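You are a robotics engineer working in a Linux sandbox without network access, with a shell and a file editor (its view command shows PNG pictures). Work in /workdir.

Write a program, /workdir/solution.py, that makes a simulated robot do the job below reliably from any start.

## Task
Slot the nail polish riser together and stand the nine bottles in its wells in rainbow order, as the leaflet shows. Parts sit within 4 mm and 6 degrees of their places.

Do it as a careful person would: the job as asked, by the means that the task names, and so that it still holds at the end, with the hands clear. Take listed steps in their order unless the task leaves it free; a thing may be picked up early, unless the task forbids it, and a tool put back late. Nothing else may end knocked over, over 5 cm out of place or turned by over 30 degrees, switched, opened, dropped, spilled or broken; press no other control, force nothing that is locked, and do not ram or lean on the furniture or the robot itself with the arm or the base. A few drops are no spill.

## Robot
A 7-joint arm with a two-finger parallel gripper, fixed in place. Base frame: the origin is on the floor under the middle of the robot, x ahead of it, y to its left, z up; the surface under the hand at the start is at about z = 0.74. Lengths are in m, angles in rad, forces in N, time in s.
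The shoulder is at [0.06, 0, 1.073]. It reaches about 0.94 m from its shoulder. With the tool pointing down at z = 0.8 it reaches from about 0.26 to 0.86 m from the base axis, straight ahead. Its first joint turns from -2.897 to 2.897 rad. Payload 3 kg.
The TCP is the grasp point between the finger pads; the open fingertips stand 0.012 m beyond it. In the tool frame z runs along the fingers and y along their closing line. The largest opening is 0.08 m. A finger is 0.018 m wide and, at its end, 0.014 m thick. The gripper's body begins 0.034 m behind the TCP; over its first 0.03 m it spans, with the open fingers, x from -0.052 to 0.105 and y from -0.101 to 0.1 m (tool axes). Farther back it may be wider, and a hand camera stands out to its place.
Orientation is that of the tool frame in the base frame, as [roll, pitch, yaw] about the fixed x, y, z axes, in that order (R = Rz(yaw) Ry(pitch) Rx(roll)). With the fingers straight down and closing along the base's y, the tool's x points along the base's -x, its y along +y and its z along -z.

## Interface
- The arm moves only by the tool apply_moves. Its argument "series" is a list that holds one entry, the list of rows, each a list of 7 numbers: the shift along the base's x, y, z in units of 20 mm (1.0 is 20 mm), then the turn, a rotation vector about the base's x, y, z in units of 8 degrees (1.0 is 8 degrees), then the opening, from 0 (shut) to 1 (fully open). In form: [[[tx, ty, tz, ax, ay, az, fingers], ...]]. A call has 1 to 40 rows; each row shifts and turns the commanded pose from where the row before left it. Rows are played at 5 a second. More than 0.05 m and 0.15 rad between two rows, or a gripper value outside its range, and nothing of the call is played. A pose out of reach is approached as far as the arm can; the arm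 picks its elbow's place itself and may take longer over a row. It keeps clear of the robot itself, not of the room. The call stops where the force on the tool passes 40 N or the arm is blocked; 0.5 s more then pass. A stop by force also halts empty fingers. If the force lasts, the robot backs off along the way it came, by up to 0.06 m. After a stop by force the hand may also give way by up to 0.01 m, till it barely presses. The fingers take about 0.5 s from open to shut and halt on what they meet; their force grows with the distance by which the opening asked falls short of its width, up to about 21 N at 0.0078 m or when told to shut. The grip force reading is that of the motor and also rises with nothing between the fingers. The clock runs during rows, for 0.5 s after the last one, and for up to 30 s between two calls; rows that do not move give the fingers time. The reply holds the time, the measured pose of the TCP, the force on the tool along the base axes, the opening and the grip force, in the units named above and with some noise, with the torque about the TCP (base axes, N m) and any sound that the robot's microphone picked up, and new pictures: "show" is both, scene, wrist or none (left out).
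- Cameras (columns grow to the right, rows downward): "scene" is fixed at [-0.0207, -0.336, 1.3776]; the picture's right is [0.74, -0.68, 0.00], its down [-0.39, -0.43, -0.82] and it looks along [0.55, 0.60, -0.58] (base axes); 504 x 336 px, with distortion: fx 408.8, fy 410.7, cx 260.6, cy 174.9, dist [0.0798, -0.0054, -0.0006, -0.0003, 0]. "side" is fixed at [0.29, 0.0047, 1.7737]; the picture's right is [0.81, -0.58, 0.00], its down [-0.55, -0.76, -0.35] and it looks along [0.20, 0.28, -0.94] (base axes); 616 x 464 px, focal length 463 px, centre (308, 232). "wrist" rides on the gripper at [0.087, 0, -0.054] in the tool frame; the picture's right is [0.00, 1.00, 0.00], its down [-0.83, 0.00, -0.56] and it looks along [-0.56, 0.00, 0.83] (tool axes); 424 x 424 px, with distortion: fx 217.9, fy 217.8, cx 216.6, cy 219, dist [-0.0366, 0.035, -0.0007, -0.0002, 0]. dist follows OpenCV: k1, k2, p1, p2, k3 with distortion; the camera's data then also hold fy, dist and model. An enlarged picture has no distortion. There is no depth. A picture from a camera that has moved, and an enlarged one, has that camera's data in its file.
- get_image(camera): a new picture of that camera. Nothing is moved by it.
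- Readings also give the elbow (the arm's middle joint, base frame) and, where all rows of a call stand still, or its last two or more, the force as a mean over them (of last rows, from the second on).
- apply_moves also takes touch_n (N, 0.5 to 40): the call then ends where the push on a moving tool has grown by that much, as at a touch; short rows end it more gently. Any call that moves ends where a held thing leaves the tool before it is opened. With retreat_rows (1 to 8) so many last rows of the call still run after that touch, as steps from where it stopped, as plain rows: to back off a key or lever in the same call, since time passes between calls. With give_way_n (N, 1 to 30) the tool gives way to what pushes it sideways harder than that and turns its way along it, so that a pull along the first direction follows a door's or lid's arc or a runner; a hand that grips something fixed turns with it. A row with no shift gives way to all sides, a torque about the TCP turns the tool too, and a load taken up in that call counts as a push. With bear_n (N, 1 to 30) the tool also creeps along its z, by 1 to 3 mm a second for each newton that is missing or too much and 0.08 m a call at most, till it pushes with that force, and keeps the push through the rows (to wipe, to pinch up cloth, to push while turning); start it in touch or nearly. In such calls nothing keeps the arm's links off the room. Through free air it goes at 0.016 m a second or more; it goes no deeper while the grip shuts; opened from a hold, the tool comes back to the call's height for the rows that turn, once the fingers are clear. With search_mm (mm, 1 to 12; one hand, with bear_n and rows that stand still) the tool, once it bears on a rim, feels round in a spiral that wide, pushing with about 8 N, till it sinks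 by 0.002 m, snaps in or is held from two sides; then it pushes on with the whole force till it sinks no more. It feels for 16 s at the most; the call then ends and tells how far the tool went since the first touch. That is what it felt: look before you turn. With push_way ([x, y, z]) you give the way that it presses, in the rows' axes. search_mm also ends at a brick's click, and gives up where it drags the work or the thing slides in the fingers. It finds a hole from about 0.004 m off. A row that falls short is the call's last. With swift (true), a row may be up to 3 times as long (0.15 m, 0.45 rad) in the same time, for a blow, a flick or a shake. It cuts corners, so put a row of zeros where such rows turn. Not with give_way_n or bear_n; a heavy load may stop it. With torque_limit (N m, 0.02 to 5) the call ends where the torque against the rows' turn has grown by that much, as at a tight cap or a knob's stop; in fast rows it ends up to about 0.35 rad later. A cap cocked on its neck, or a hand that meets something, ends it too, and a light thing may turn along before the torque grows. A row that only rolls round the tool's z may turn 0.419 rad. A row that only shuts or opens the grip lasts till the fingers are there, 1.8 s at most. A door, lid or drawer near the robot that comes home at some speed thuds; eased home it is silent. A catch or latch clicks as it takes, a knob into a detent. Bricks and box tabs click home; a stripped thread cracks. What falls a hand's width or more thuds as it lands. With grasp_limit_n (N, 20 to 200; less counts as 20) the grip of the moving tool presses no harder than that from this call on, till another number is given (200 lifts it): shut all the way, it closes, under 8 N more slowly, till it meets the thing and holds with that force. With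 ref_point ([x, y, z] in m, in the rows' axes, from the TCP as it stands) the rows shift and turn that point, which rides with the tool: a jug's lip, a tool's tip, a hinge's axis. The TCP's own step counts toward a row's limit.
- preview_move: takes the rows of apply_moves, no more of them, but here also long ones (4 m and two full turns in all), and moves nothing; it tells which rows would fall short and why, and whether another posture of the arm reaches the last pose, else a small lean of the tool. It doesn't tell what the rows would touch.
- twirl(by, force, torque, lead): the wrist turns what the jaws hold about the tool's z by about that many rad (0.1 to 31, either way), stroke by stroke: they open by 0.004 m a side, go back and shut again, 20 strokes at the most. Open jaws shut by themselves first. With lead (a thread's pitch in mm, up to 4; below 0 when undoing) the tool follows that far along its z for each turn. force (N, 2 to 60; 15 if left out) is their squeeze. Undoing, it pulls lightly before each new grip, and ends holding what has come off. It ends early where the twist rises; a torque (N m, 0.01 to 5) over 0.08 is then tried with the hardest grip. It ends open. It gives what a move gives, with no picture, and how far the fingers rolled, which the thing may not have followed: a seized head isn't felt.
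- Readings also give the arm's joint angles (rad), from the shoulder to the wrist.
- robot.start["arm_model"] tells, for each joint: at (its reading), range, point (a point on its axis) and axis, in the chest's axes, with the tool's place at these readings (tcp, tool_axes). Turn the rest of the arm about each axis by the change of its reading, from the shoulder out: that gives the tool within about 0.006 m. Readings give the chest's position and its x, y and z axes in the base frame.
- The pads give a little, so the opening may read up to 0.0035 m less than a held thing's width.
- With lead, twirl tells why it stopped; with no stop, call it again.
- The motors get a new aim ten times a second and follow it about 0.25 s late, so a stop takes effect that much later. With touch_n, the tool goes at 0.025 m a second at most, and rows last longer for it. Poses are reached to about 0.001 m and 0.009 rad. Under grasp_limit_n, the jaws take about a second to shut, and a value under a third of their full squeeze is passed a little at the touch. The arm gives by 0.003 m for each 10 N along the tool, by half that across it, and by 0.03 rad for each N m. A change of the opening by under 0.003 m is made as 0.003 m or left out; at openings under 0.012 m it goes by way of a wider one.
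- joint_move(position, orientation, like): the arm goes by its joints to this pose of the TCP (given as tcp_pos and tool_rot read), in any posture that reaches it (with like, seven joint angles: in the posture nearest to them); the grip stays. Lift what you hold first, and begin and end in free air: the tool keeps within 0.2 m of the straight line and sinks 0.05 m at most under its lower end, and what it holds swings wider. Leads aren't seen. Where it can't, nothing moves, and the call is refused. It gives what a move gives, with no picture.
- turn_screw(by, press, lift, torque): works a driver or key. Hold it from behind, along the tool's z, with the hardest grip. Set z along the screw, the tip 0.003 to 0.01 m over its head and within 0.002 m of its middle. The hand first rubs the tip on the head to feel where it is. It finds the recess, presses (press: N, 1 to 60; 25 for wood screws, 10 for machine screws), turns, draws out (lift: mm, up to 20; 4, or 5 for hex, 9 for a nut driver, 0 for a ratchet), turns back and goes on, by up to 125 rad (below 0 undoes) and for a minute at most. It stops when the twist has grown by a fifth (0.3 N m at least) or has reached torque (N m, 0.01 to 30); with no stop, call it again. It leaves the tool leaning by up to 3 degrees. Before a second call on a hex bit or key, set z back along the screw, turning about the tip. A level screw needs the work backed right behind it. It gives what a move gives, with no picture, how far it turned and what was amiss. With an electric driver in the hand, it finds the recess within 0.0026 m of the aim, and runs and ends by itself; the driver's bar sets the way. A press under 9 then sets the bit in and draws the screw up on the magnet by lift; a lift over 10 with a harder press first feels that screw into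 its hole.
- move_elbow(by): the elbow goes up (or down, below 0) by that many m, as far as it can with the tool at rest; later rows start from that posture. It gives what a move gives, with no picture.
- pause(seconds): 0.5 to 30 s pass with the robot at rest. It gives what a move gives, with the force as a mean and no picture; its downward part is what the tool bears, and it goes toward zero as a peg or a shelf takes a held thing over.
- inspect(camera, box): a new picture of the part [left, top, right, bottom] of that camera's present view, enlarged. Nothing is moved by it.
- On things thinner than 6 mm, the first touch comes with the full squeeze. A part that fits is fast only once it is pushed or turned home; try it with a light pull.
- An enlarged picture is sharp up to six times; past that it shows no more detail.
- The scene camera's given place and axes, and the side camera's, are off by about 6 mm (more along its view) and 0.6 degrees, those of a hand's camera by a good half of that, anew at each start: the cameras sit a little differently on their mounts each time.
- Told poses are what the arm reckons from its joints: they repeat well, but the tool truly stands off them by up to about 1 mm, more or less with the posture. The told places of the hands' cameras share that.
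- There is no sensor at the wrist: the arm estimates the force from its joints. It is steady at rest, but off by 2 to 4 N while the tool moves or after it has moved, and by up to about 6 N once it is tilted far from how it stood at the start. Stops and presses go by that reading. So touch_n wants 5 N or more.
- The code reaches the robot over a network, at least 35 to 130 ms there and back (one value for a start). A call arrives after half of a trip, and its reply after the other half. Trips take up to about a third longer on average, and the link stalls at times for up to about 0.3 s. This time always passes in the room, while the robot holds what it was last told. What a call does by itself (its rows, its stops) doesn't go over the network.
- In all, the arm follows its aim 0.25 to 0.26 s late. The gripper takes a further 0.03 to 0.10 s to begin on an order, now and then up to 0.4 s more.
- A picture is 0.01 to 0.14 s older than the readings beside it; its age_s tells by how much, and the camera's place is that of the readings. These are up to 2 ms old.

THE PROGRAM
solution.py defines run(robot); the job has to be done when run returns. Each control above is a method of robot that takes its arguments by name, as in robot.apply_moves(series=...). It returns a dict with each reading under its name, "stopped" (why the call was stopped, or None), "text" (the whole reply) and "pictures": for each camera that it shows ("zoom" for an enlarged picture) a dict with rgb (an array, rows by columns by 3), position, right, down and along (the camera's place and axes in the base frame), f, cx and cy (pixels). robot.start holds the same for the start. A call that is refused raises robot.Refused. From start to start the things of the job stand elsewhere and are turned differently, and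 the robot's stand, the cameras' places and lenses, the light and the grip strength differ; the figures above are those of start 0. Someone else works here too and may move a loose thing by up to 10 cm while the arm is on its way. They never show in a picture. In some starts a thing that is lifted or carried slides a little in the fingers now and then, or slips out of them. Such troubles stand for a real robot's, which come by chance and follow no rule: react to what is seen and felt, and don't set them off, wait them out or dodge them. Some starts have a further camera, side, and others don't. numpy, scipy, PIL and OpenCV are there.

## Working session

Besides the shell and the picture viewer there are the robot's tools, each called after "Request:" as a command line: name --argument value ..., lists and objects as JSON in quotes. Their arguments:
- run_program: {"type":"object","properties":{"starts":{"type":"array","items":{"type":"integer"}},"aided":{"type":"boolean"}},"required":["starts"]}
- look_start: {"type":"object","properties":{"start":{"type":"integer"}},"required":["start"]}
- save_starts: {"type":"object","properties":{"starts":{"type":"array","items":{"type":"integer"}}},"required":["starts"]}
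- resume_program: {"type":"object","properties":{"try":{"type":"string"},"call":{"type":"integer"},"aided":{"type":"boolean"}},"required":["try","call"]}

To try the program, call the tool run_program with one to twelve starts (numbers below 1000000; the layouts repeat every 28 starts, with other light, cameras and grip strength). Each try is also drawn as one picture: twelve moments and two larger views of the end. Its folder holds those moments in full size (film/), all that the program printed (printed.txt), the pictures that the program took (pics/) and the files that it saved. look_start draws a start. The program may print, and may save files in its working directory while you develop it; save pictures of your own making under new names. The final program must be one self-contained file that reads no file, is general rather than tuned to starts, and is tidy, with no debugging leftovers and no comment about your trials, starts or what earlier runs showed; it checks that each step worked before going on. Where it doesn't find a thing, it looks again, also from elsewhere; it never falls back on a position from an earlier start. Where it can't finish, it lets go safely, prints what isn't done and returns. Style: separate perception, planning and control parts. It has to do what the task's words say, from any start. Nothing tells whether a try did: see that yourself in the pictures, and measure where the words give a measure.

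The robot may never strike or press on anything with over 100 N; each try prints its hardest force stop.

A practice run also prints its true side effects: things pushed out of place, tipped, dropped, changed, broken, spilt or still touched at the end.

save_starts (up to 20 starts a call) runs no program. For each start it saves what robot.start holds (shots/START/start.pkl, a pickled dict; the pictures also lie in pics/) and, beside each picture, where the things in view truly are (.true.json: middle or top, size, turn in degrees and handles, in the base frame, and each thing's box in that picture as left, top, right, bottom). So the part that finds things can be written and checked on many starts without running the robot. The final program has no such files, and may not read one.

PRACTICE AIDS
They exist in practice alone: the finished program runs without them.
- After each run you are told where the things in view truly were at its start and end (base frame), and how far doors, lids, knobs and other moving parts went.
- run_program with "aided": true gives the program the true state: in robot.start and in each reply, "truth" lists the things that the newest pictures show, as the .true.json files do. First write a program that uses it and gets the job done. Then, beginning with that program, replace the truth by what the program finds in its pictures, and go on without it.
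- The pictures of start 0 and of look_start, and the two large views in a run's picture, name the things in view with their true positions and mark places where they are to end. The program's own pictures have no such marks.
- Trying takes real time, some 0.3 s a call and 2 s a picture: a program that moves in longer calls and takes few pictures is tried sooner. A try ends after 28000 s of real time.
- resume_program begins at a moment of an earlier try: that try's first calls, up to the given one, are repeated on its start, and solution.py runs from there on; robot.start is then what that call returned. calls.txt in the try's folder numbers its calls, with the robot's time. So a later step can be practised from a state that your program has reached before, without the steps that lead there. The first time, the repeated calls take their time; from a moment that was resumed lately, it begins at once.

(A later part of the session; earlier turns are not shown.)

View /workdir/runs/020_start52/film.png

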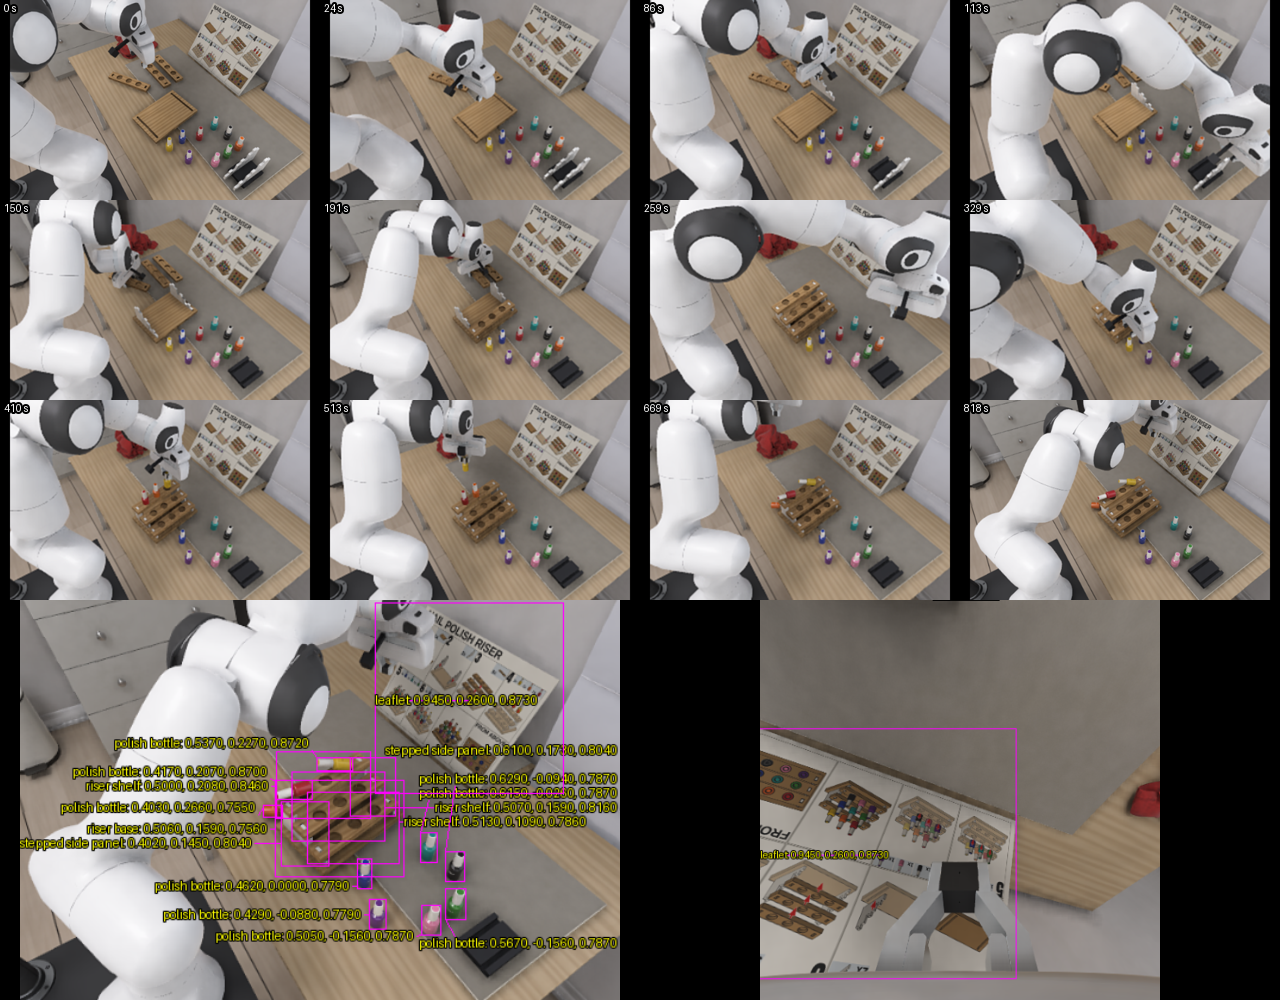

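```bash
cd /workdir && wc -l src/*.py dev/*.py && cat src/00*.py src/10_geometry.py
```

```text
   388 src/10_geometry.py
   120 src/20_views.py
   198 src/25_fit.py
   237 src/30_find.py
   234 src/35_world.py
    53 src/40_reach.py
   375 src/45_plan.py
    72 src/60_control.py
   362 src/70_job.py
    43 dev/collect.py
     6 dev/ed.py
    33 dev/explore_lib.py
    51 dev/fit0.py
    50 dev/lib.py
    16 dev/prev.py
    14 dev/sheet.py
    11 dev/show.py
    15 dev/shows.py
    16 dev/sum.py
    21 dev/tr.py
    71 dev/trace.py
  2386 total
"""Slots the nail polish riser together and stands the bottles in it in rainbow order.

The file has five parts: geometry (poses and shapes), perception (pictures to poses),
planning (reach, clearance, grips, free places), control (the arm) and the job itself.
Lengths are in metres, angles in radians, and poses are 4 x 4 matrices in the base frame.
"""
import itertools
from dataclasses import dataclass, field
from functools import lru_cache

import cv2
import numpy as np
from scipy.ndimage import gaussian_filter1d
from scipy.optimize import least_squares, linear_sum_assignment
from scipy.spatial.transform import Rotation

# ======================================================================================
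# Geometry
# ======================================================================================

MM = 0.001
DEG = np.pi / 180
UP = np.array([0.0, 0.0, 1.0])

OPEN = 80 * MM                      # the fingers' largest opening
TABLE_Z = 0.74
FELT_Z = TABLE_Z + 8 * MM
FELT_HALF = np.array([450, 175]) * MM
TABLE_X, TABLE_Y = (-0.7, 0.5), (-0.4, 0.19)    # the open table top, from the felt's middle
BOARD = 16 * MM                     # thickness of the base and of a shelf
SLOT_X = 105 * MM                   # slots and mortises lie this far from the middle
SLOT_DEPTH = 10 * MM
WELL_DEPTH = 10 * MM
WELL_X = np.array([-60, 0, 60]) * MM
STEP_Y = np.array([-50, 0, 50]) * MM
TREAD_Z = np.array([24, 54, 84]) * MM
TAB_HEIGHT = 16 * MM
BOTTLE_HEIGHT = 78 * MM
BOTTLE_RADIUS = 15 * MM
HOLDER_FLOOR = 5 * MM

# The leaflet's rows from the top step down, each from left to right as seen from the front.
RAINBOW = (("red", "orange", "yellow"), ("green", "teal", "blue"), ("purple", "pink", "black"))
COLOURS = sum(RAINBOW, ())


def pose_of(position=(0, 0, 0), turn=(0, 0, 0)):
    """The pose with this position and this rotation vector."""
    pose = np.eye(4)
    pose[:3, :3] = Rotation.from_rotvec(turn).as_matrix()
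    pose[:3, 3] = position
    return pose


def frame_of(position, x, y, z):
    """The pose with this position and, as nearly as can be, these axes."""
    u, _, vt = np.linalg.svd(np.column_stack([x, y, z]))
    pose = pose_of(position)
    pose[:3, :3] = u @ vt
    return pose


def flat_pose(x, y, z, yaw):
    return pose_of((x, y, z), (0, 0, yaw))


def inverse(pose):
    return np.linalg.inv(pose)


def moved(pose, points):
    return np.asarray(points) @ pose[:3, :3].T + pose[:3, 3]


def shifted(pose, shift):
    return pose_of(shift) @ pose


def turn_of(rotation):
    return Rotation.from_matrix(rotation[:3, :3]).as_rotvec()


def yaw_of(vector):
    return np.arctan2(vector[1], vector[0])


def tilt_of(pose):
    return np.arccos(np.clip(pose[2, 2], -1, 1))


def wrapped(angle, middle=0.0):
    return (angle - middle + np.pi) % (2 * np.pi) - np.pi + middle


def unit(vectors):
    vectors = np.asarray(vectors, float)
    return vectors / np.maximum(np.linalg.norm(vectors, axis=-1, keepdims=True), 1e-12)


def distance(a, b):
    """How far apart the origins of two poses are."""
    return np.linalg.norm(a[:3, 3] - b[:3, 3])


def axis_pose(foot, axis):
    """A pose at `foot` whose z runs along `axis`."""
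    hinge = np.cross(UP, axis)
    return pose_of(foot, unit(hinge) * np.arctan2(np.linalg.norm(hinge), axis[2]))


def tool_pose(position, heading, pitch=0.0, roll=0.0):
    """A pose of the hand, fingers down. Its camera looks toward `heading`; `pitch` leans it that way."""
    pose = pose_of(position)
    pose[:3, :3] = Rotation.from_euler("xyz", [roll, pitch, heading]).as_matrix() @ np.diag([-1.0, 1.0, -1.0])
    return pose


def tool_angles(pose):
    """Heading, pitch and roll of a pose of the hand; the heading is unwrapped to suit the wrist's range."""
    roll, pitch, heading = Rotation.from_matrix(pose[:3, :3] @ np.diag([-1.0, 1.0, -1.0])).as_euler("xyz")
    return np.array([wrapped(heading, yaw_of(pose[:3, 3]) + 45 * DEG), pitch, roll])


class Solid:
    """A convex body given by its faces, with its corners and with points spread over its skin."""

    def __init__(self, normals, corners, skin):
        self.normals, self.corners, self.skin = normals, corners, skin
        self.offsets = (corners @ normals.T).max(0)

    def at(self, pose):
        return Solid(self.normals @ pose[:3, :3].T, moved(pose, self.corners), moved(pose, self.skin))

    def gap(self, points):
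        """Each point's distance from the body (a little less near corners), negative inside it."""
        return (points @ self.normals.T - self.offsets).max(-1)

    def blocks(self, eye, points, margin):
        """Which lines of sight from `eye` to `points` cross the body grown by `margin`."""
        room = self.offsets + margin - self.normals @ eye
        rate = (points - eye) @ self.normals.T
        reach = room / np.where(np.abs(rate) < 1e-12, 1e-12, rate)
        enter = np.where(rate < -1e-12, reach, 0.0).max(1)
        leave = np.where(rate >= -1e-12, reach, 1.0).min(1)
        return np.maximum(enter, 0.0) < np.minimum(leave, 1.0)


def box(xs, ys, zs, spacing=6):
    """A box between these bounds (mm)."""
    ticks = [np.linspace(a, b, int(np.ceil(abs(b - a) / spacing)) + 1) for a, b in (xs, ys, zs)]
    grid = np.stack(np.meshgrid(*ticks, indexing="ij"), -1)
    on_skin = np.ones(grid.shape[:3], bool)
    on_skin[1:-1, 1:-1, 1:-1] = False
    corners = np.array(list(itertools.product(xs, ys, zs))) * MM
    return Solid(np.vstack([np.eye(3), -np.eye(3)]), corners, grid[on_skin] * MM)


def spokes(count):
    angles = np.arange(count) * 2 * np.pi / count
    return np.column_stack([np.cos(angles), np.sin(angles), np.zeros(count)])


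def cylinder(radius, bottom, top):
    """An upright cylinder (mm)."""
    heights = np.linspace(bottom, top, int((top - bottom) / 6) + 2)
    rings = [(spokes(16) * radius + UP * z) * MM for z in heights]
    skin = np.vstack(rings + [[UP * bottom * MM, UP * top * MM]])
    return Solid(np.vstack([spokes(16), UP, -UP]), np.vstack([rings[0], rings[-1]]), skin)


# An edge sample is a row of: point, tangent, the normals of the two faces that meet there, and two flags.
POINT, TANGENT, FACE, FLANK, CREASE, BRIGHT = slice(0, 3), slice(3, 6), slice(6, 9), slice(9, 12), 12, 13


def edge_samples(points, tangents, face, flank, crease=True, bright=False):
    """`crease`: the edge shows also where both faces are seen. `bright`: the face is lighter than the flank."""
    rows = np.zeros((len(points), 14))
    rows[:, POINT] = np.asarray(points) * MM
    rows[:, TANGENT], rows[:, FACE], rows[:, FLANK] = unit(tangents), unit(face), unit(flank)
    rows[:, CREASE], rows[:, BRIGHT] = crease, bright
    return rows


def line_edge(a, b, face, flank, spacing, **flags):
    a, b = np.array(a, float), np.array(b, float)
    length = np.linalg.norm(b - a)
    inset = min(2.0, 0.25 * length) / length
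    steps = np.linspace(inset, 1 - inset, max(3, int(length / spacing)))
    return edge_samples(a + np.outer(steps, b - a), b - a, face, flank, **flags)


def rectangle_edges(x, half_x, half_y, z, spacing, hole=False):
    """The rim of a level rectangle (mm), or of a rectangular hole, which is dark inside."""
    corners = [(x + i * half_x, j * half_y, z) for i, j in ((-1, -1), (1, -1), (1, 1), (-1, 1))]
    rows = []
    for a, b in zip(corners, corners[1:] + corners[:1]):
        outward = np.cross(np.subtract(b, a), UP)
        rows.append(line_edge(a, b, UP, -outward if hole else outward, spacing, bright=hole))
    return np.vstack(rows)


def ring_edges(x, radius, z, face, flank, count, **flags):
    """A level circle (mm); `face` and `flank` are normals given as (outward, upward)."""
    out = spokes(count)
    return edge_samples(out * radius + (x, 0, z), np.cross(UP, out),
                        out * face[0] + UP * face[1], out * flank[0] + UP * flank[1], **flags)


def panel_edges():
    """The stepped outline on both faces and across them, with the chamfered top of each tab."""
    outline, rows = [(75, 0), (-75, 0)], []
    for y, z in zip(STEP_Y / MM, TREAD_Z / MM):
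        outline += [(y - 25, z), (y - 8, z), (y - 8, z + 14), (y + 8, z + 14), (y + 8, z), (y + 25, z)]
        corners = np.array([(-1, -1), (1, -1), (1, 1), (-1, 1), (-1, -1)])
        shoulder, top = ([(*(corner * half + (0, y)), z + height) for corner in corners]
                         for half, height in (((4, 8), 14), ((3, 6), 16)))
        for i, across in enumerate((True, False, True, False)):
            side = unit(np.cross(np.subtract(top[i + 1], top[i]), UP))
            chamfer = np.cross(np.subtract(top[i + 1], top[i]), np.subtract(top[i], shoulder[i]))
            rows += [line_edge(*ring[i:i + 2], face, flank, 1.5 if across else 5, crease=across)
                     for ring, face, flank in ((top, UP, chamfer), (shoulder, chamfer, side))]
    outline = np.array([(0, y, z) for y, z in outline], float)
    across = np.array([4.0, 0, 0])
    normals = unit(np.cross(across, np.roll(outline, -1, 0) - outline))
    shoulders = np.arange(4, len(outline), 6)
    for i, (a, b) in enumerate(zip(outline, np.roll(outline, -1, 0))):
        if i not in shoulders:
            rows += [line_edge(a + s * across, b + s * across, normals[i], s * across, 5) for s in (-1, 1)]
            if i - 1 not in shoulders:
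                rows.append(line_edge(a - across, a + across, normals[i], normals[i - 1], 1.5))
    return np.vstack(rows)


def bottle_edges():
    profile = np.array([(0, 0), (14, 0), (15, 0.8), (14.9, 35.4), (13.8, 38.3), (10.5, 41.5), (7, 43),
                        (7, 43.9), (9.2, 43.9), (8.5, 77.3), (0, 77.6)])
    steps = np.diff(profile, axis=0)
    normals = np.column_stack([steps[:, 1], -steps[:, 0]])
    rows = [ring_edges(0, *profile[i], normals[i], normals[i - 1], 40, crease=False) for i in (1, 2, 3, 4, 5, 9)]
    rows.append(ring_edges(0, *profile[8], normals[8], normals[7], 28))
    rows.append(ring_edges(0, 6.7, 77.9, (0, 1), (-0.1, 1), 28, bright=True))
    facets = spokes(96)
    for i in (2, 8):
        for before, out, after in zip(facets[0::2], facets[1::2], np.roll(facets, -2, 0)[0::2]):
            a, b = (out * r + UP * z for r, z in profile[i:i + 2])
            sides = [side * normals[i, 0] + UP * normals[i, 1] for side in (before, after)]
            rows.append(line_edge(a, b, *sides, 3, crease=False))
    return np.vstack(rows)


def moved_edges(pose, edges):
    rows = np.vstack(edges)
    rows[:, POINT] = moved(pose, rows[:, POINT])
    for direction in (TANGENT, FACE, FLANK):
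        rows[:, direction] = rows[:, direction] @ pose[:3, :3].T
    return rows


class Shape:
    """A kind of thing: solids for clearance and sight lines, edges for fitting, and the `match` a true fit has.

    The edges of its `underside` lie in shadow and count only when it has turned over.
    """

    def __init__(self, solids, edges=(), match=0.7, underside=()):
        self.solids, self.match = solids, match
        self.edges, self.all_edges = (np.vstack([np.zeros((0, 14)), *rows]) for rows in (edges, (*edges, *underside)))
        self.corners = np.vstack([solid.corners for solid in solids])
        self.skin = np.vstack([solid.skin for solid in solids])
        self.middle = (self.corners.min(0) + self.corners.max(0)) / 2
        self.radius = np.linalg.norm(self.corners - self.middle, axis=1).max()


# Every part's origin is the middle of its underside. A panel's steps rise toward its +y.
BASE = Shape([box((-125, 125), (-87, 87), (0, 16))],
             [rectangle_edges(0, 125, 87, 16, 7)]
             + [rectangle_edges(x, 4.5, 75.6, 16, 6, hole=True) for x in (-105, 105)])
SHELF_FACE = [rectangle_edges(0, 120, 23, 16, 6)] + [rectangle_edges(x, 4.75, 8.75, 16, 3, hole=True) for x in (-105, 105)]
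SHELF = Shape([box((-120, 120), (-23, 23), (0, 16))],
              SHELF_FACE + [ring_edges(x, 16.05, 16, (0, 1), (-1, 0), 28, bright=True) for x in WELL_X / MM],
              underside=[moved_edges(pose_of(UP * BOARD, (np.pi, 0, 0)), SHELF_FACE)]
              + [line_edge((x, y, 0), (x, y, 16), (x, 0, 0), (0, y, 0), 4) for x in (-120, 120) for y in (-23, 23)])
PANEL = Shape([box((-4, 4), (y - 25, y + 25), (0, z)) for y, z in zip(STEP_Y / MM, TREAD_Z / MM)]
              + [box((-4, 4), (y - 8, y + 8), (z, z + 15)) for y, z in zip(STEP_Y / MM, TREAD_Z / MM)],
              [panel_edges()], 0.55)
BOTTLE = Shape([cylinder(15, 1, 36), cylinder(11, 0, 41), cylinder(8.4, 41, 77.5)], [bottle_edges()], 0.5)
CAP, CAP_DOT = cylinder(9, 45, 78), cylinder(6.5, 77, 78)
BODY_POINTS = np.vstack([spokes(6) * 10 + UP * z for z in (9, 20, 31)]) * MM
CAP_POINTS = np.vstack([spokes(4) * 4 + UP * z for z in (51, 60, 69)]) * MM
HOLDER = Shape([box((-40, 40), (-50, 50), (0, 16))], [rectangle_edges(0, 40, 50, 16, 5)])
FELT = Shape([box((-450, 450), (-175, 175), (0, 8), 100)], [rectangle_edges(0, 450, 175, 8, 15)])


@lru_cache(maxsize=None)
def hand_solids(opening_mm):
    """The fingers at this opening, then the hand's body, its camera and the wrist, in the tool frame."""
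    inner = opening_mm / 2
    fingers = [box(xs, sorted((side * inner, side * (inner + thickness))), zs, 50)
               for side in (-1, 1)
               for xs, thickness, zs in (((-9, 9), 14.5, (-8, 12)), ((-10, 10), 21, (-19, -8)),
                                         ((-11, 11), 28, (-36, -19)))]
    return fingers + [box((-22, 22), (-101, 101), (-55, -34), 50), box((-33, 33), (-104, 104), (-135, -55), 50),
                      box((-53, -22), (-30, 30), (-135, -44), 50), box((66, 106), (-20, 20), (-80, -34), 50),
                      box((22, 90), (-12, 12), (-135, -55), 50), box((-62, 62), (-62, 62), (-290, -135), 50)]


@dataclass(eq=False)
class Thing:
    """A part or an obstacle, and where it is believed to be; while it is `lost`, where it last was."""
    name: str
    shape: Shape
    pose: np.ndarray
    lost: bool = False

    @property
    def middle(self):
        return moved(self.pose, self.shape.middle)

    def at(self, pose):
        return Thing(self.name, self.shape, pose)


def open_edges(thing, others):
    """The thing's edges, but for the rims of holes that other things fill."""
    edges = thing.shape.edges if tilt_of(thing.pose) < 50 * DEG else thing.shape.all_edges
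    near = [other for other in others if other is not thing and
            np.linalg.norm(other.middle - thing.middle) < other.shape.radius + thing.shape.radius]
    keep = edges[:, BRIGHT] == 0
    keep[~keep] = room_at(moved(thing.pose, edges[~keep, POINT]), near) > 3 * MM
    return edges[keep]


def joined(name, things):
    """The things as one rigid thing, in the frame of the first."""
    solids, edges = [], []
    for thing in things:
        pose = inverse(things[0].pose) @ thing.pose
        solids += [solid.at(pose) for solid in thing.shape.solids]
        edges.append(moved_edges(pose, [open_edges(thing, things)]))
    return Thing(name, Shape(solids, edges, 0.5), things[0].pose)


def resting(shape, *turns):
    """The pose of a shape on the level z = 0, its middle over the origin, after these turns (degrees about x, y, x)."""
    pose = pose_of(turn=Rotation.from_euler("xyx"[:len(turns)], turns, degrees=True).as_rotvec())
    return shifted(pose, -np.append(moved(pose, shape.middle)[:2], moved(pose, shape.corners)[:, 2].min()))


def twins(shape):
    """The turns about its own z that leave a shape as it was (a selection, for a bottle)."""
    count = {BOTTLE: 24, PANEL: 1}.get(shape, 2)
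    return [flat_pose(0, 0, 0, 2 * np.pi * i / count) for i in range(count)]


def aligned(shape, pose, like):
    """Of the poses that put a shape in the same place as `pose` does, the one nearest to `like`."""
    if shape is BOTTLE:
        return frame_of(pose[:3, 3], *(axis_pose((0, 0, 0), pose[:3, 2] @ like[:3, :3])[:3, :3].T @ like[:3, :3].T))
    return max((pose @ twin for twin in twins(shape)), key=lambda twin: twin[:3, 0] @ like[:3, 0])


def mismatch(shape, a, b):
    """How far the shape's middle lies apart at two poses, and by what angle it is turned."""
    a = aligned(shape, a, b)
    return np.linalg.norm(moved(a, shape.middle) - moved(b, shape.middle)), np.linalg.norm(turn_of(inverse(a) @ b))


def lowest_of(thing):
    return moved(thing.pose, thing.shape.corners)[:, 2].min()


def gap_between(a, b):
    """How far two things are apart, below zero where they overlap; roughly, when they are far apart."""
    gap = np.linalg.norm(a.middle - b.middle) - a.shape.radius - b.shape.radius
    if gap > 30 * MM:
        return gap
    return min(solid.gap(moved(inverse(one.pose) @ other.pose, other.shape.skin)).min()
               for one, other in ((a, b), (b, a)) for solid in one.shape.solids)


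def room_at(points, things):
    """Each point's distance from the nearest of these things."""
    room = np.full(np.shape(points)[:-1], np.inf)
    for thing in things:
        local = moved(inverse(thing.pose), points)
        for solid in thing.shape.solids:
            room = np.minimum(room, solid.gap(local))
    return roomcat: 'src/00*.py': No such file or directory
```

```bash
cd /workdir && cat src/20_views.py src/25_fit.py
```

```text
# ======================================================================================
# Perception
# ======================================================================================

def ramp(values, low, high):
    """0 at `low`, 1 at `high`, linear between and level beyond."""
    return np.clip((values - low) / (high - low), 0, 1).astype(np.float32)


def sample(image, pixels, outside=0.0):
    """The image's values at these (column, row) positions, interpolated."""
    flat = np.asarray(pixels, np.float32).reshape(-1, 2)
    padded = np.zeros((-(-len(flat) // 1024) * 1024 + 1024, 2), np.float32)
    padded[:len(flat)] = flat
    values = cv2.remap(image, padded.reshape(-1, 1024, 2), None, cv2.INTER_LINEAR,
                       borderMode=cv2.BORDER_CONSTANT, borderValue=(outside,) * 4)
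    return values.reshape(len(padded), -1)[:len(flat)].reshape(pixels.shape[:-1] + image.shape[2:])


def camera_pose(picture):
    return frame_of(picture["position"], picture["right"], picture["down"], picture["along"])


@dataclass
class Camera:
    """What has been learnt of a camera: its true place against its told one, and how the grey felt looks to it."""
    mount: np.ndarray = field(default_factory=pose_of)
    grey: np.ndarray = field(default_factory=lambda: np.full(3, 110, np.float32))


class View:
    """A picture with its camera, and with the hand and its load where the camera rides on the hand."""

    def __init__(self, picture, camera=None, tool=None, opening=OPEN, load=None):
        rgb = np.asarray(picture["rgb"])
        self.f, self.centre = picture["f"], np.array([picture["cx"], picture["cy"]])
        self.size = np.array(rgb.shape[1::-1])
        if picture.get("dist") is not None:
            lens = np.array([[self.f, 0, self.centre[0]], [0, picture.get("fy", self.f), self.centre[1]], [0, 0, 1]])
            pinhole = np.array([[self.f, 0, self.centre[0]], [0, self.f, self.centre[1]], [0, 0, 1]])
            rgb = cv2.undistort(rgb, lens, np.asarray(picture["dist"], float), None, pinhole)
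        self.rgb = rgb
        self.image = cv2.GaussianBlur(rgb.astype(np.float32), (0, 0), 0.6)
        self.told = camera_pose(picture)
        self.camera, self.tool = camera or Camera(), tool
        self.free = np.ones(rgb.shape[:2], np.float32)
        self.clear = self.free
        if tool is not None:
            hand = hand_solids(round(opening / MM))
            self.free = 1 - self.cover([moved(tool, solid.corners) for solid in hand[:7]], 2 * MM)
            carried = [] if load is None else [moved(load.pose, solid.corners) for solid in load.shape.solids]
            self.clear = self.free * (1 - self.cover(carried, 2 * MM))
        self.cache = {}

    @property
    def pose(self):
        return self.told @ self.camera.mount

    @property
    def eye(self):
        return self.pose[:3, 3]

    def project(self, points):
        """Pixel positions of points; those behind the camera come out far off the picture."""
        local = moved(inverse(self.pose), points)
        pixels = self.f * local[..., :2] / np.maximum(local[..., 2:], 1e-3) + self.centre
        return np.where(local[..., 2:] > 1e-3, np.clip(pixels, -2e4, 2e4), -2e4)

    def cover(self, hulls, margin):
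        """A mask of the pixels that convex bodies with these corners take up."""
        mask = np.zeros(self.rgb.shape[:2], np.uint8)
        for corners in hulls:
            grown = corners + margin * unit(corners - corners.mean(0))
            if (moved(inverse(self.pose), grown)[:, 2] > 2e-3).all():
                cv2.fillConvexPoly(mask, cv2.convexHull(np.round(self.project(grown)).astype(np.int32)), 1)
        return mask.astype(np.float32)


class Grid:
    """A level raster over part of the table, for pictures redrawn as seen from straight above."""

    def __init__(self, frame, xs, ys, cell):
        self.frame, self.cell = frame, cell
        self.xs, self.ys = np.arange(*xs, cell), np.arange(*ys, cell)

    def points(self, z):
        xs, ys = np.meshgrid(self.xs, self.ys)
        points = moved(self.frame, np.stack([xs, ys, np.zeros_like(xs)], -1))
        points[..., 2] = z
        return points

    def redraw(self, view, image, z):
        """The image on the level z, and a mask of the cells that it shows with the raster's area behind them."""
        pixels = view.project(self.points(z))
        eye, stretch = moved(inverse(self.frame), view.eye), (view.eye[2] - TABLE_Z) / max(view.eye[2] - z, MM)
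        within = [np.abs(e + (ticks - e) * stretch - ticks.mean()) <= np.ptp(ticks) / 2
                  for e, ticks in zip(eye, (self.xs, self.ys))]
        shown = (sample(view.clear, pixels) > 0.99) & np.outer(within[1], within[0])
        return sample(image, pixels), shown.astype(np.float32)

    def blend(self, views, image_of, z):
        """The mean of the views' images on the level z, and a mask of the cells that any of them shows."""
        images, masks = zip(*(self.redraw(view, image_of(view), z) for view in views))
        count = sum(masks)
        return sum(image * mask for image, mask in zip(images, masks)) / np.maximum(count, 1), np.minimum(count, 1)

    def pose(self, row, column, z, yaw):
        pose = self.frame @ flat_pose(self.xs[column], self.ys[row], 0, yaw)
        pose[2, 3] = z
        return pose

    def gather(self, image, offsets, yaw):
        """For each cell, the image at these offsets from it, turned by `yaw`: one layer for each offset."""
        steps = np.round(moved(flat_pose(0, 0, 0, yaw), offsets)[:, :2] / self.cell).astype(int)
        pad = np.abs(steps).max()
        padded = np.pad(image, pad)
        height, width = image.shape
        return [padded[pad + dy:pad + dy + height, pad + dx:pad + dx + width] for dx, dy in steps]


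DIRECTIONS = 8


def edge_distances(view):
    """For each of several directions, every pixel's distance from an edge of the picture that faces that way."""
    if "edges" not in view.cache:
        smooth = cv2.GaussianBlur(view.image, (0, 0), 0.8)
        gain = 160 / (cv2.GaussianBlur(smooth.mean(-1), (0, 0), 3) + 40)
        slopes = np.stack([cv2.Sobel(smooth, cv2.CV_32F, *order) * gain[..., None] for order in ((1, 0), (0, 1))])
        channel = (slopes ** 2).sum(0).argmax(-1)
        dx, dy = np.take_along_axis(slopes, channel[None, ..., None], -1)[..., 0]
        edges = cv2.Canny(dx.astype(np.int16), dy.astype(np.int16), 20, 36, L2gradient=True) > 0
        facing = np.arctan2(dy, dx)
        layers = []
        for direction in np.arange(DIRECTIONS) * np.pi / DIRECTIONS:
            chosen = edges & (np.cos(2 * (facing - direction)) > np.cos(2 * np.pi / DIRECTIONS))
            layers.append(cv2.distanceTransform((~chosen).astype(np.uint8), cv2.DIST_L2, 3))
        view.cache["edges"] = np.minimum(np.stack(layers), 255).astype(np.uint8)
    return view.cache["edges"]


def in_sight(view, points, things, margin):
    """Which points no thing hides from the view."""
    seen = np.ones(len(points), bool)
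    for thing in things if len(points) else ():
        rays, offset = unit(points - view.eye), thing.middle - view.eye
        if np.linalg.norm(np.cross(rays, offset), axis=1).min() < thing.shape.radius + 2 * MM:
            back = inverse(thing.pose)
            for solid in thing.shape.solids:
                seen &= ~solid.blocks(moved(back, view.eye), moved(back, points), margin)
    return seen


class Outline:
    """The samples of a thing's edges that a view should show, with their places and normals in the picture."""

    def __init__(self, view, thing, others, held=False):
        edges, rotation = open_edges(thing, others), thing.pose[:3, :3]
        points = moved(thing.pose, edges[:, POINT])
        toward = (view.eye - points) @ rotation
        face, flank = ((edges[:, side] * toward).sum(1) > 0 for side in (FACE, FLANK))
        keep = (face != flank) | (face & flank & (edges[:, CREASE] > 0))
        self.possible = max(keep.sum(), 1)
        pixels = view.project(points)
        keep &= (sample(view.free if held else view.clear, pixels) > 0.99)
        keep &= ((pixels > 4) & (pixels < view.size - 5)).all(1)
        keep[keep] = in_sight(view, points[keep], [thing], -0.7 * MM) & in_sight(view, points[keep], others, 1 * MM)
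        edges, points, self.pixels = edges[keep], points[keep], pixels[keep]
        self.view, self.local, self.bright = view, edges[:, POINT], edges[:, BRIGHT] > 0
        self.scale = view.f / np.linalg.norm(points - view.eye, axis=1)
        self.tangents = unit(view.project(points + 1e-4 * edges[:, TANGENT] @ rotation.T) - self.pixels)
        self.normals = self.tangents[:, ::-1] * (1, -1)
        onto_face = edges[:, FACE] * (edges[:, FACE] * edges[:, FLANK]).sum(1, keepdims=True) - edges[:, FLANK]
        side = ((view.project(points + 1e-4 * onto_face @ rotation.T) - self.pixels) * self.normals).sum(1)
        self.normals *= np.where(side < 0, -1, 1)[:, None]
        self.slack = 0.6 + 0.3 * MM * self.scale

    def __len__(self):
        return len(self.local)

    def nearness(self, poses, blur):
        """For each pose of the thing, how many of the samples then lie near a like edge of the picture."""
        stride = max(1, len(self) // 120)
        local = self.local[::stride]
        pixels = np.round(self.view.project(local @ poses[:, :3, :3].transpose(0, 2, 1) + poses[:, None, :3, 3]))
        columns, rows = np.moveaxis(np.clip(pixels, 0, self.view.size - 1).astype(int), -1, 0)
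        facing = np.round(yaw_of(self.normals[::stride].T) / np.pi * DIRECTIONS).astype(int) % DIRECTIONS
        gaps = edge_distances(self.view)[facing, rows, columns]
        return np.maximum(0, 1 - gaps / (1.5 + blur * self.scale[::stride])).sum(1) * stride

    def measure(self):
        """Finds the steps in the picture across each sample: how far off they lie and how distinct they are."""
        offsets = np.arange(-9, 10) * np.maximum(self.slack, 1)[:, None] * 0.7
        along = np.array([-1.4, 0, 1.4])[:, None, None, None] * self.tangents[:, None]
        profiles = sample(self.view.image, self.pixels[:, None] + offsets[..., None] * self.normals[:, None] + along)
        profiles = profiles.mean(0)
        slopes = gaussian_filter1d(profiles, 1.0, axis=1, order=1) / 0.7
        strength = np.sqrt((slopes ** 2).mean(-1)) * 160 / (profiles.mean((1, 2))[:, None] + 40)
        strength *= ~self.bright[:, None] | (slopes.sum(-1) > 0)
        before, at, after = strength[:, :-2], strength[:, 1:-1], strength[:, 2:]
        peak = (at > before) & (at >= after)
        between = 0.5 * (after - before) / np.maximum(2 * at - before - after, 1e-6)
        self.steps = offsets[:, 1:-1] + peak * between * (offsets[:, 1:2] - offsets[:, :1])
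        self.strength = peak * at
        return self

    def misses(self, pose, tolerance):
        """With the thing at `pose`: each sample's way to its best step (in units of its slack), and its weight."""
        shifts = self.shifts(pose)
        gaps = (self.steps - shifts[:, None]) / self.slack[:, None]
        weights = ramp(self.strength, 1.2, 4) * np.exp(-0.5 * (gaps / tolerance) ** 2)
        best = (weights * np.minimum(self.strength, 25) ** 0.5).argmax(1)[:, None]
        return np.take_along_axis(gaps, best, 1)[:, 0], np.take_along_axis(weights, best, 1)[:, 0]

    def shifts(self, pose):
        return ((self.view.project(moved(pose, self.local)) - self.pixels) * self.normals).sum(1)


@dataclass
class Fit:
    """A pose fitted to pictures: the share of the edges in sight that `match`, the share `shown`, and their `count`."""
    pose: np.ndarray
    match: float = 0.0
    shown: float = 0.0
    count: int = 0


def outlines_of(thing, views, others, held=False):
    others = [other for other in others if other.name != thing.name]
    return [outline for view in views if len(outline := Outline(view, thing, others, held)) >= 8]


def settle(unknowns, outlines, pose_for, tolerances):
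    """Least squares over the unknowns, each with a prior of 0 +- 1, that bring the outlines onto their steps."""
    def shifts(values):
        pose = pose_for(values)
        return np.concatenate([outline.shifts(pose) / outline.slack for outline in outlines])

    here = shifts(unknowns)
    rates = np.column_stack([(shifts(unknowns + 1e-3 * step) - here) / 1e-3 for step in np.eye(len(unknowns))])
    for tolerance in tolerances:
        pose = pose_for(unknowns)
        gaps, weights = np.hstack([outline.misses(pose, tolerance) for outline in outlines])
        weighted = rates.T * weights / 2
        unknowns = unknowns + np.linalg.solve(weighted @ rates + np.eye(len(unknowns)), weighted @ gaps - unknowns)
    return unknowns


def fit(thing, views, others, spread, frame=None, held=False):
    """Fits a thing to the views' edges. `spread`: its doubt along (mm) and about (degrees) the axes of `frame`."""
    frame = flat_pose(*thing.middle, yaw_of(thing.pose[:3, 0])) if frame is None else frame
    spread = np.asarray(spread, float) * np.repeat([MM, DEG], 3)
    relative = inverse(frame) @ thing.pose

    def pose_for(values):
        steps = np.atleast_2d(values) * spread
        poses = np.tile(np.eye(4), (len(steps), 1, 1))
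        poses[:, :3, :3], poses[:, :3, 3] = Rotation.from_rotvec(steps[:, 3:]).as_matrix(), steps[:, :3]
        return (frame @ poses @ relative).reshape(np.shape(values)[:-1] + (4, 4))

    def refined(values):
        for tolerances in ((2.0, 1.5, 1.5, 1.0), (1.0, 0.8, 0.8)):
            outlines = [outline.measure() for outline in outlines_of(thing.at(pose_for(values)), views, others, held)]
            if not outlines:
                return Fit(thing.pose)
            values = settle(values, outlines, pose_for, tolerances)
        weights = np.concatenate([outline.misses(pose_for(values), 1.0)[1] for outline in outlines])
        shown = max(len(outline) / outline.possible for outline in outlines)
        return Fit(pose_for(values), weights.mean(), shown, len(weights))

    random = np.random.default_rng(0)
    sway = np.linalg.norm(spread[:3]) + thing.shape.radius * np.linalg.norm(spread[3:])
    swarm, width = np.zeros((1, 6)), 1.0
    while width * sway > 1 * MM and (outlines := outlines_of(thing.at(pose_for(swarm[0])), views, others, held)):
        count = 1500 if width == 1 else 500
        swarm = np.vstack([swarm, swarm[random.integers(len(swarm), size=count)] + width * random.normal(size=(count, 6))])
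        scores = sum(outline.nearness(pose_for(swarm), 0.3 * width * sway) for outline in outlines)
        scores = scores / sum(map(len, outlines)) - 0.003 * (swarm ** 2).sum(1)
        swarm, width = swarm[np.argsort(-scores)[:25]], width * 0.55
    near, far = refined(np.zeros(6)), refined(swarm[0])
    return far if far.match > near.match + 0.01 else near


def refit(thing, views, others, spread):
    """As `fit`; where that isn't convincing, the thing may have rocked or been nudged, and is sought more widely."""
    result = fit(thing, views, others, spread)
    if result.count >= 25 and result.match < 0.8:
        wider = fit(thing, views, others, np.maximum(spread, (5, 5, 3, 3, 3, 3)))
        if wider.count > 80 and wider.match > max(result.match + 0.08, thing.shape.match + 0.05):
            return wider
    return result


def calibrate(thing, views, others):
    """The camera's true place on the hand against its told one, from views of one thing taken from all sides."""
    seen = [fit(thing, [view], others, (6, 6, 4, 1.5, 1.5, 2)) for view in views]
    pairs = [(view, one) for view, one in zip(views, seen) if one.match > 0.55 and one.shown > 0.5]
    if len(pairs) < 4:
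        return None
    outlines = [outlines_of(thing.at(one.pose), [view], others)[0].measure() for view, one in pairs]
    aims = [outline.misses(one.pose, 0.8) for outline, (_, one) in zip(outlines, pairs)]
    spread = np.array([4 * MM] * 3 + [0.4 * DEG] * 3 + [10 * MM] * 3 + [3 * DEG] * 3)

    def residuals(values):
        mount, change = (pose_of(*part) for part in (values * spread).reshape(2, 2, 3))
        rows = [values]
        for outline, (gaps, weights) in zip(outlines, aims):
            view = outline.view
            pose = view.pose @ inverse(view.told @ mount) @ thing.pose @ change
            rows.append((outline.shifts(pose) / outline.slack - gaps) * np.sqrt(weights / 2))
        return np.concatenate(rows)

    result = least_squares(residuals, np.zeros(12), loss="soft_l1")
    if np.sqrt(np.mean(result.fun[12:] ** 2)) > 0.8:
        return None
    return pose_of(*(result.x[:6] * spread[:6]).reshape(2, 3))
```

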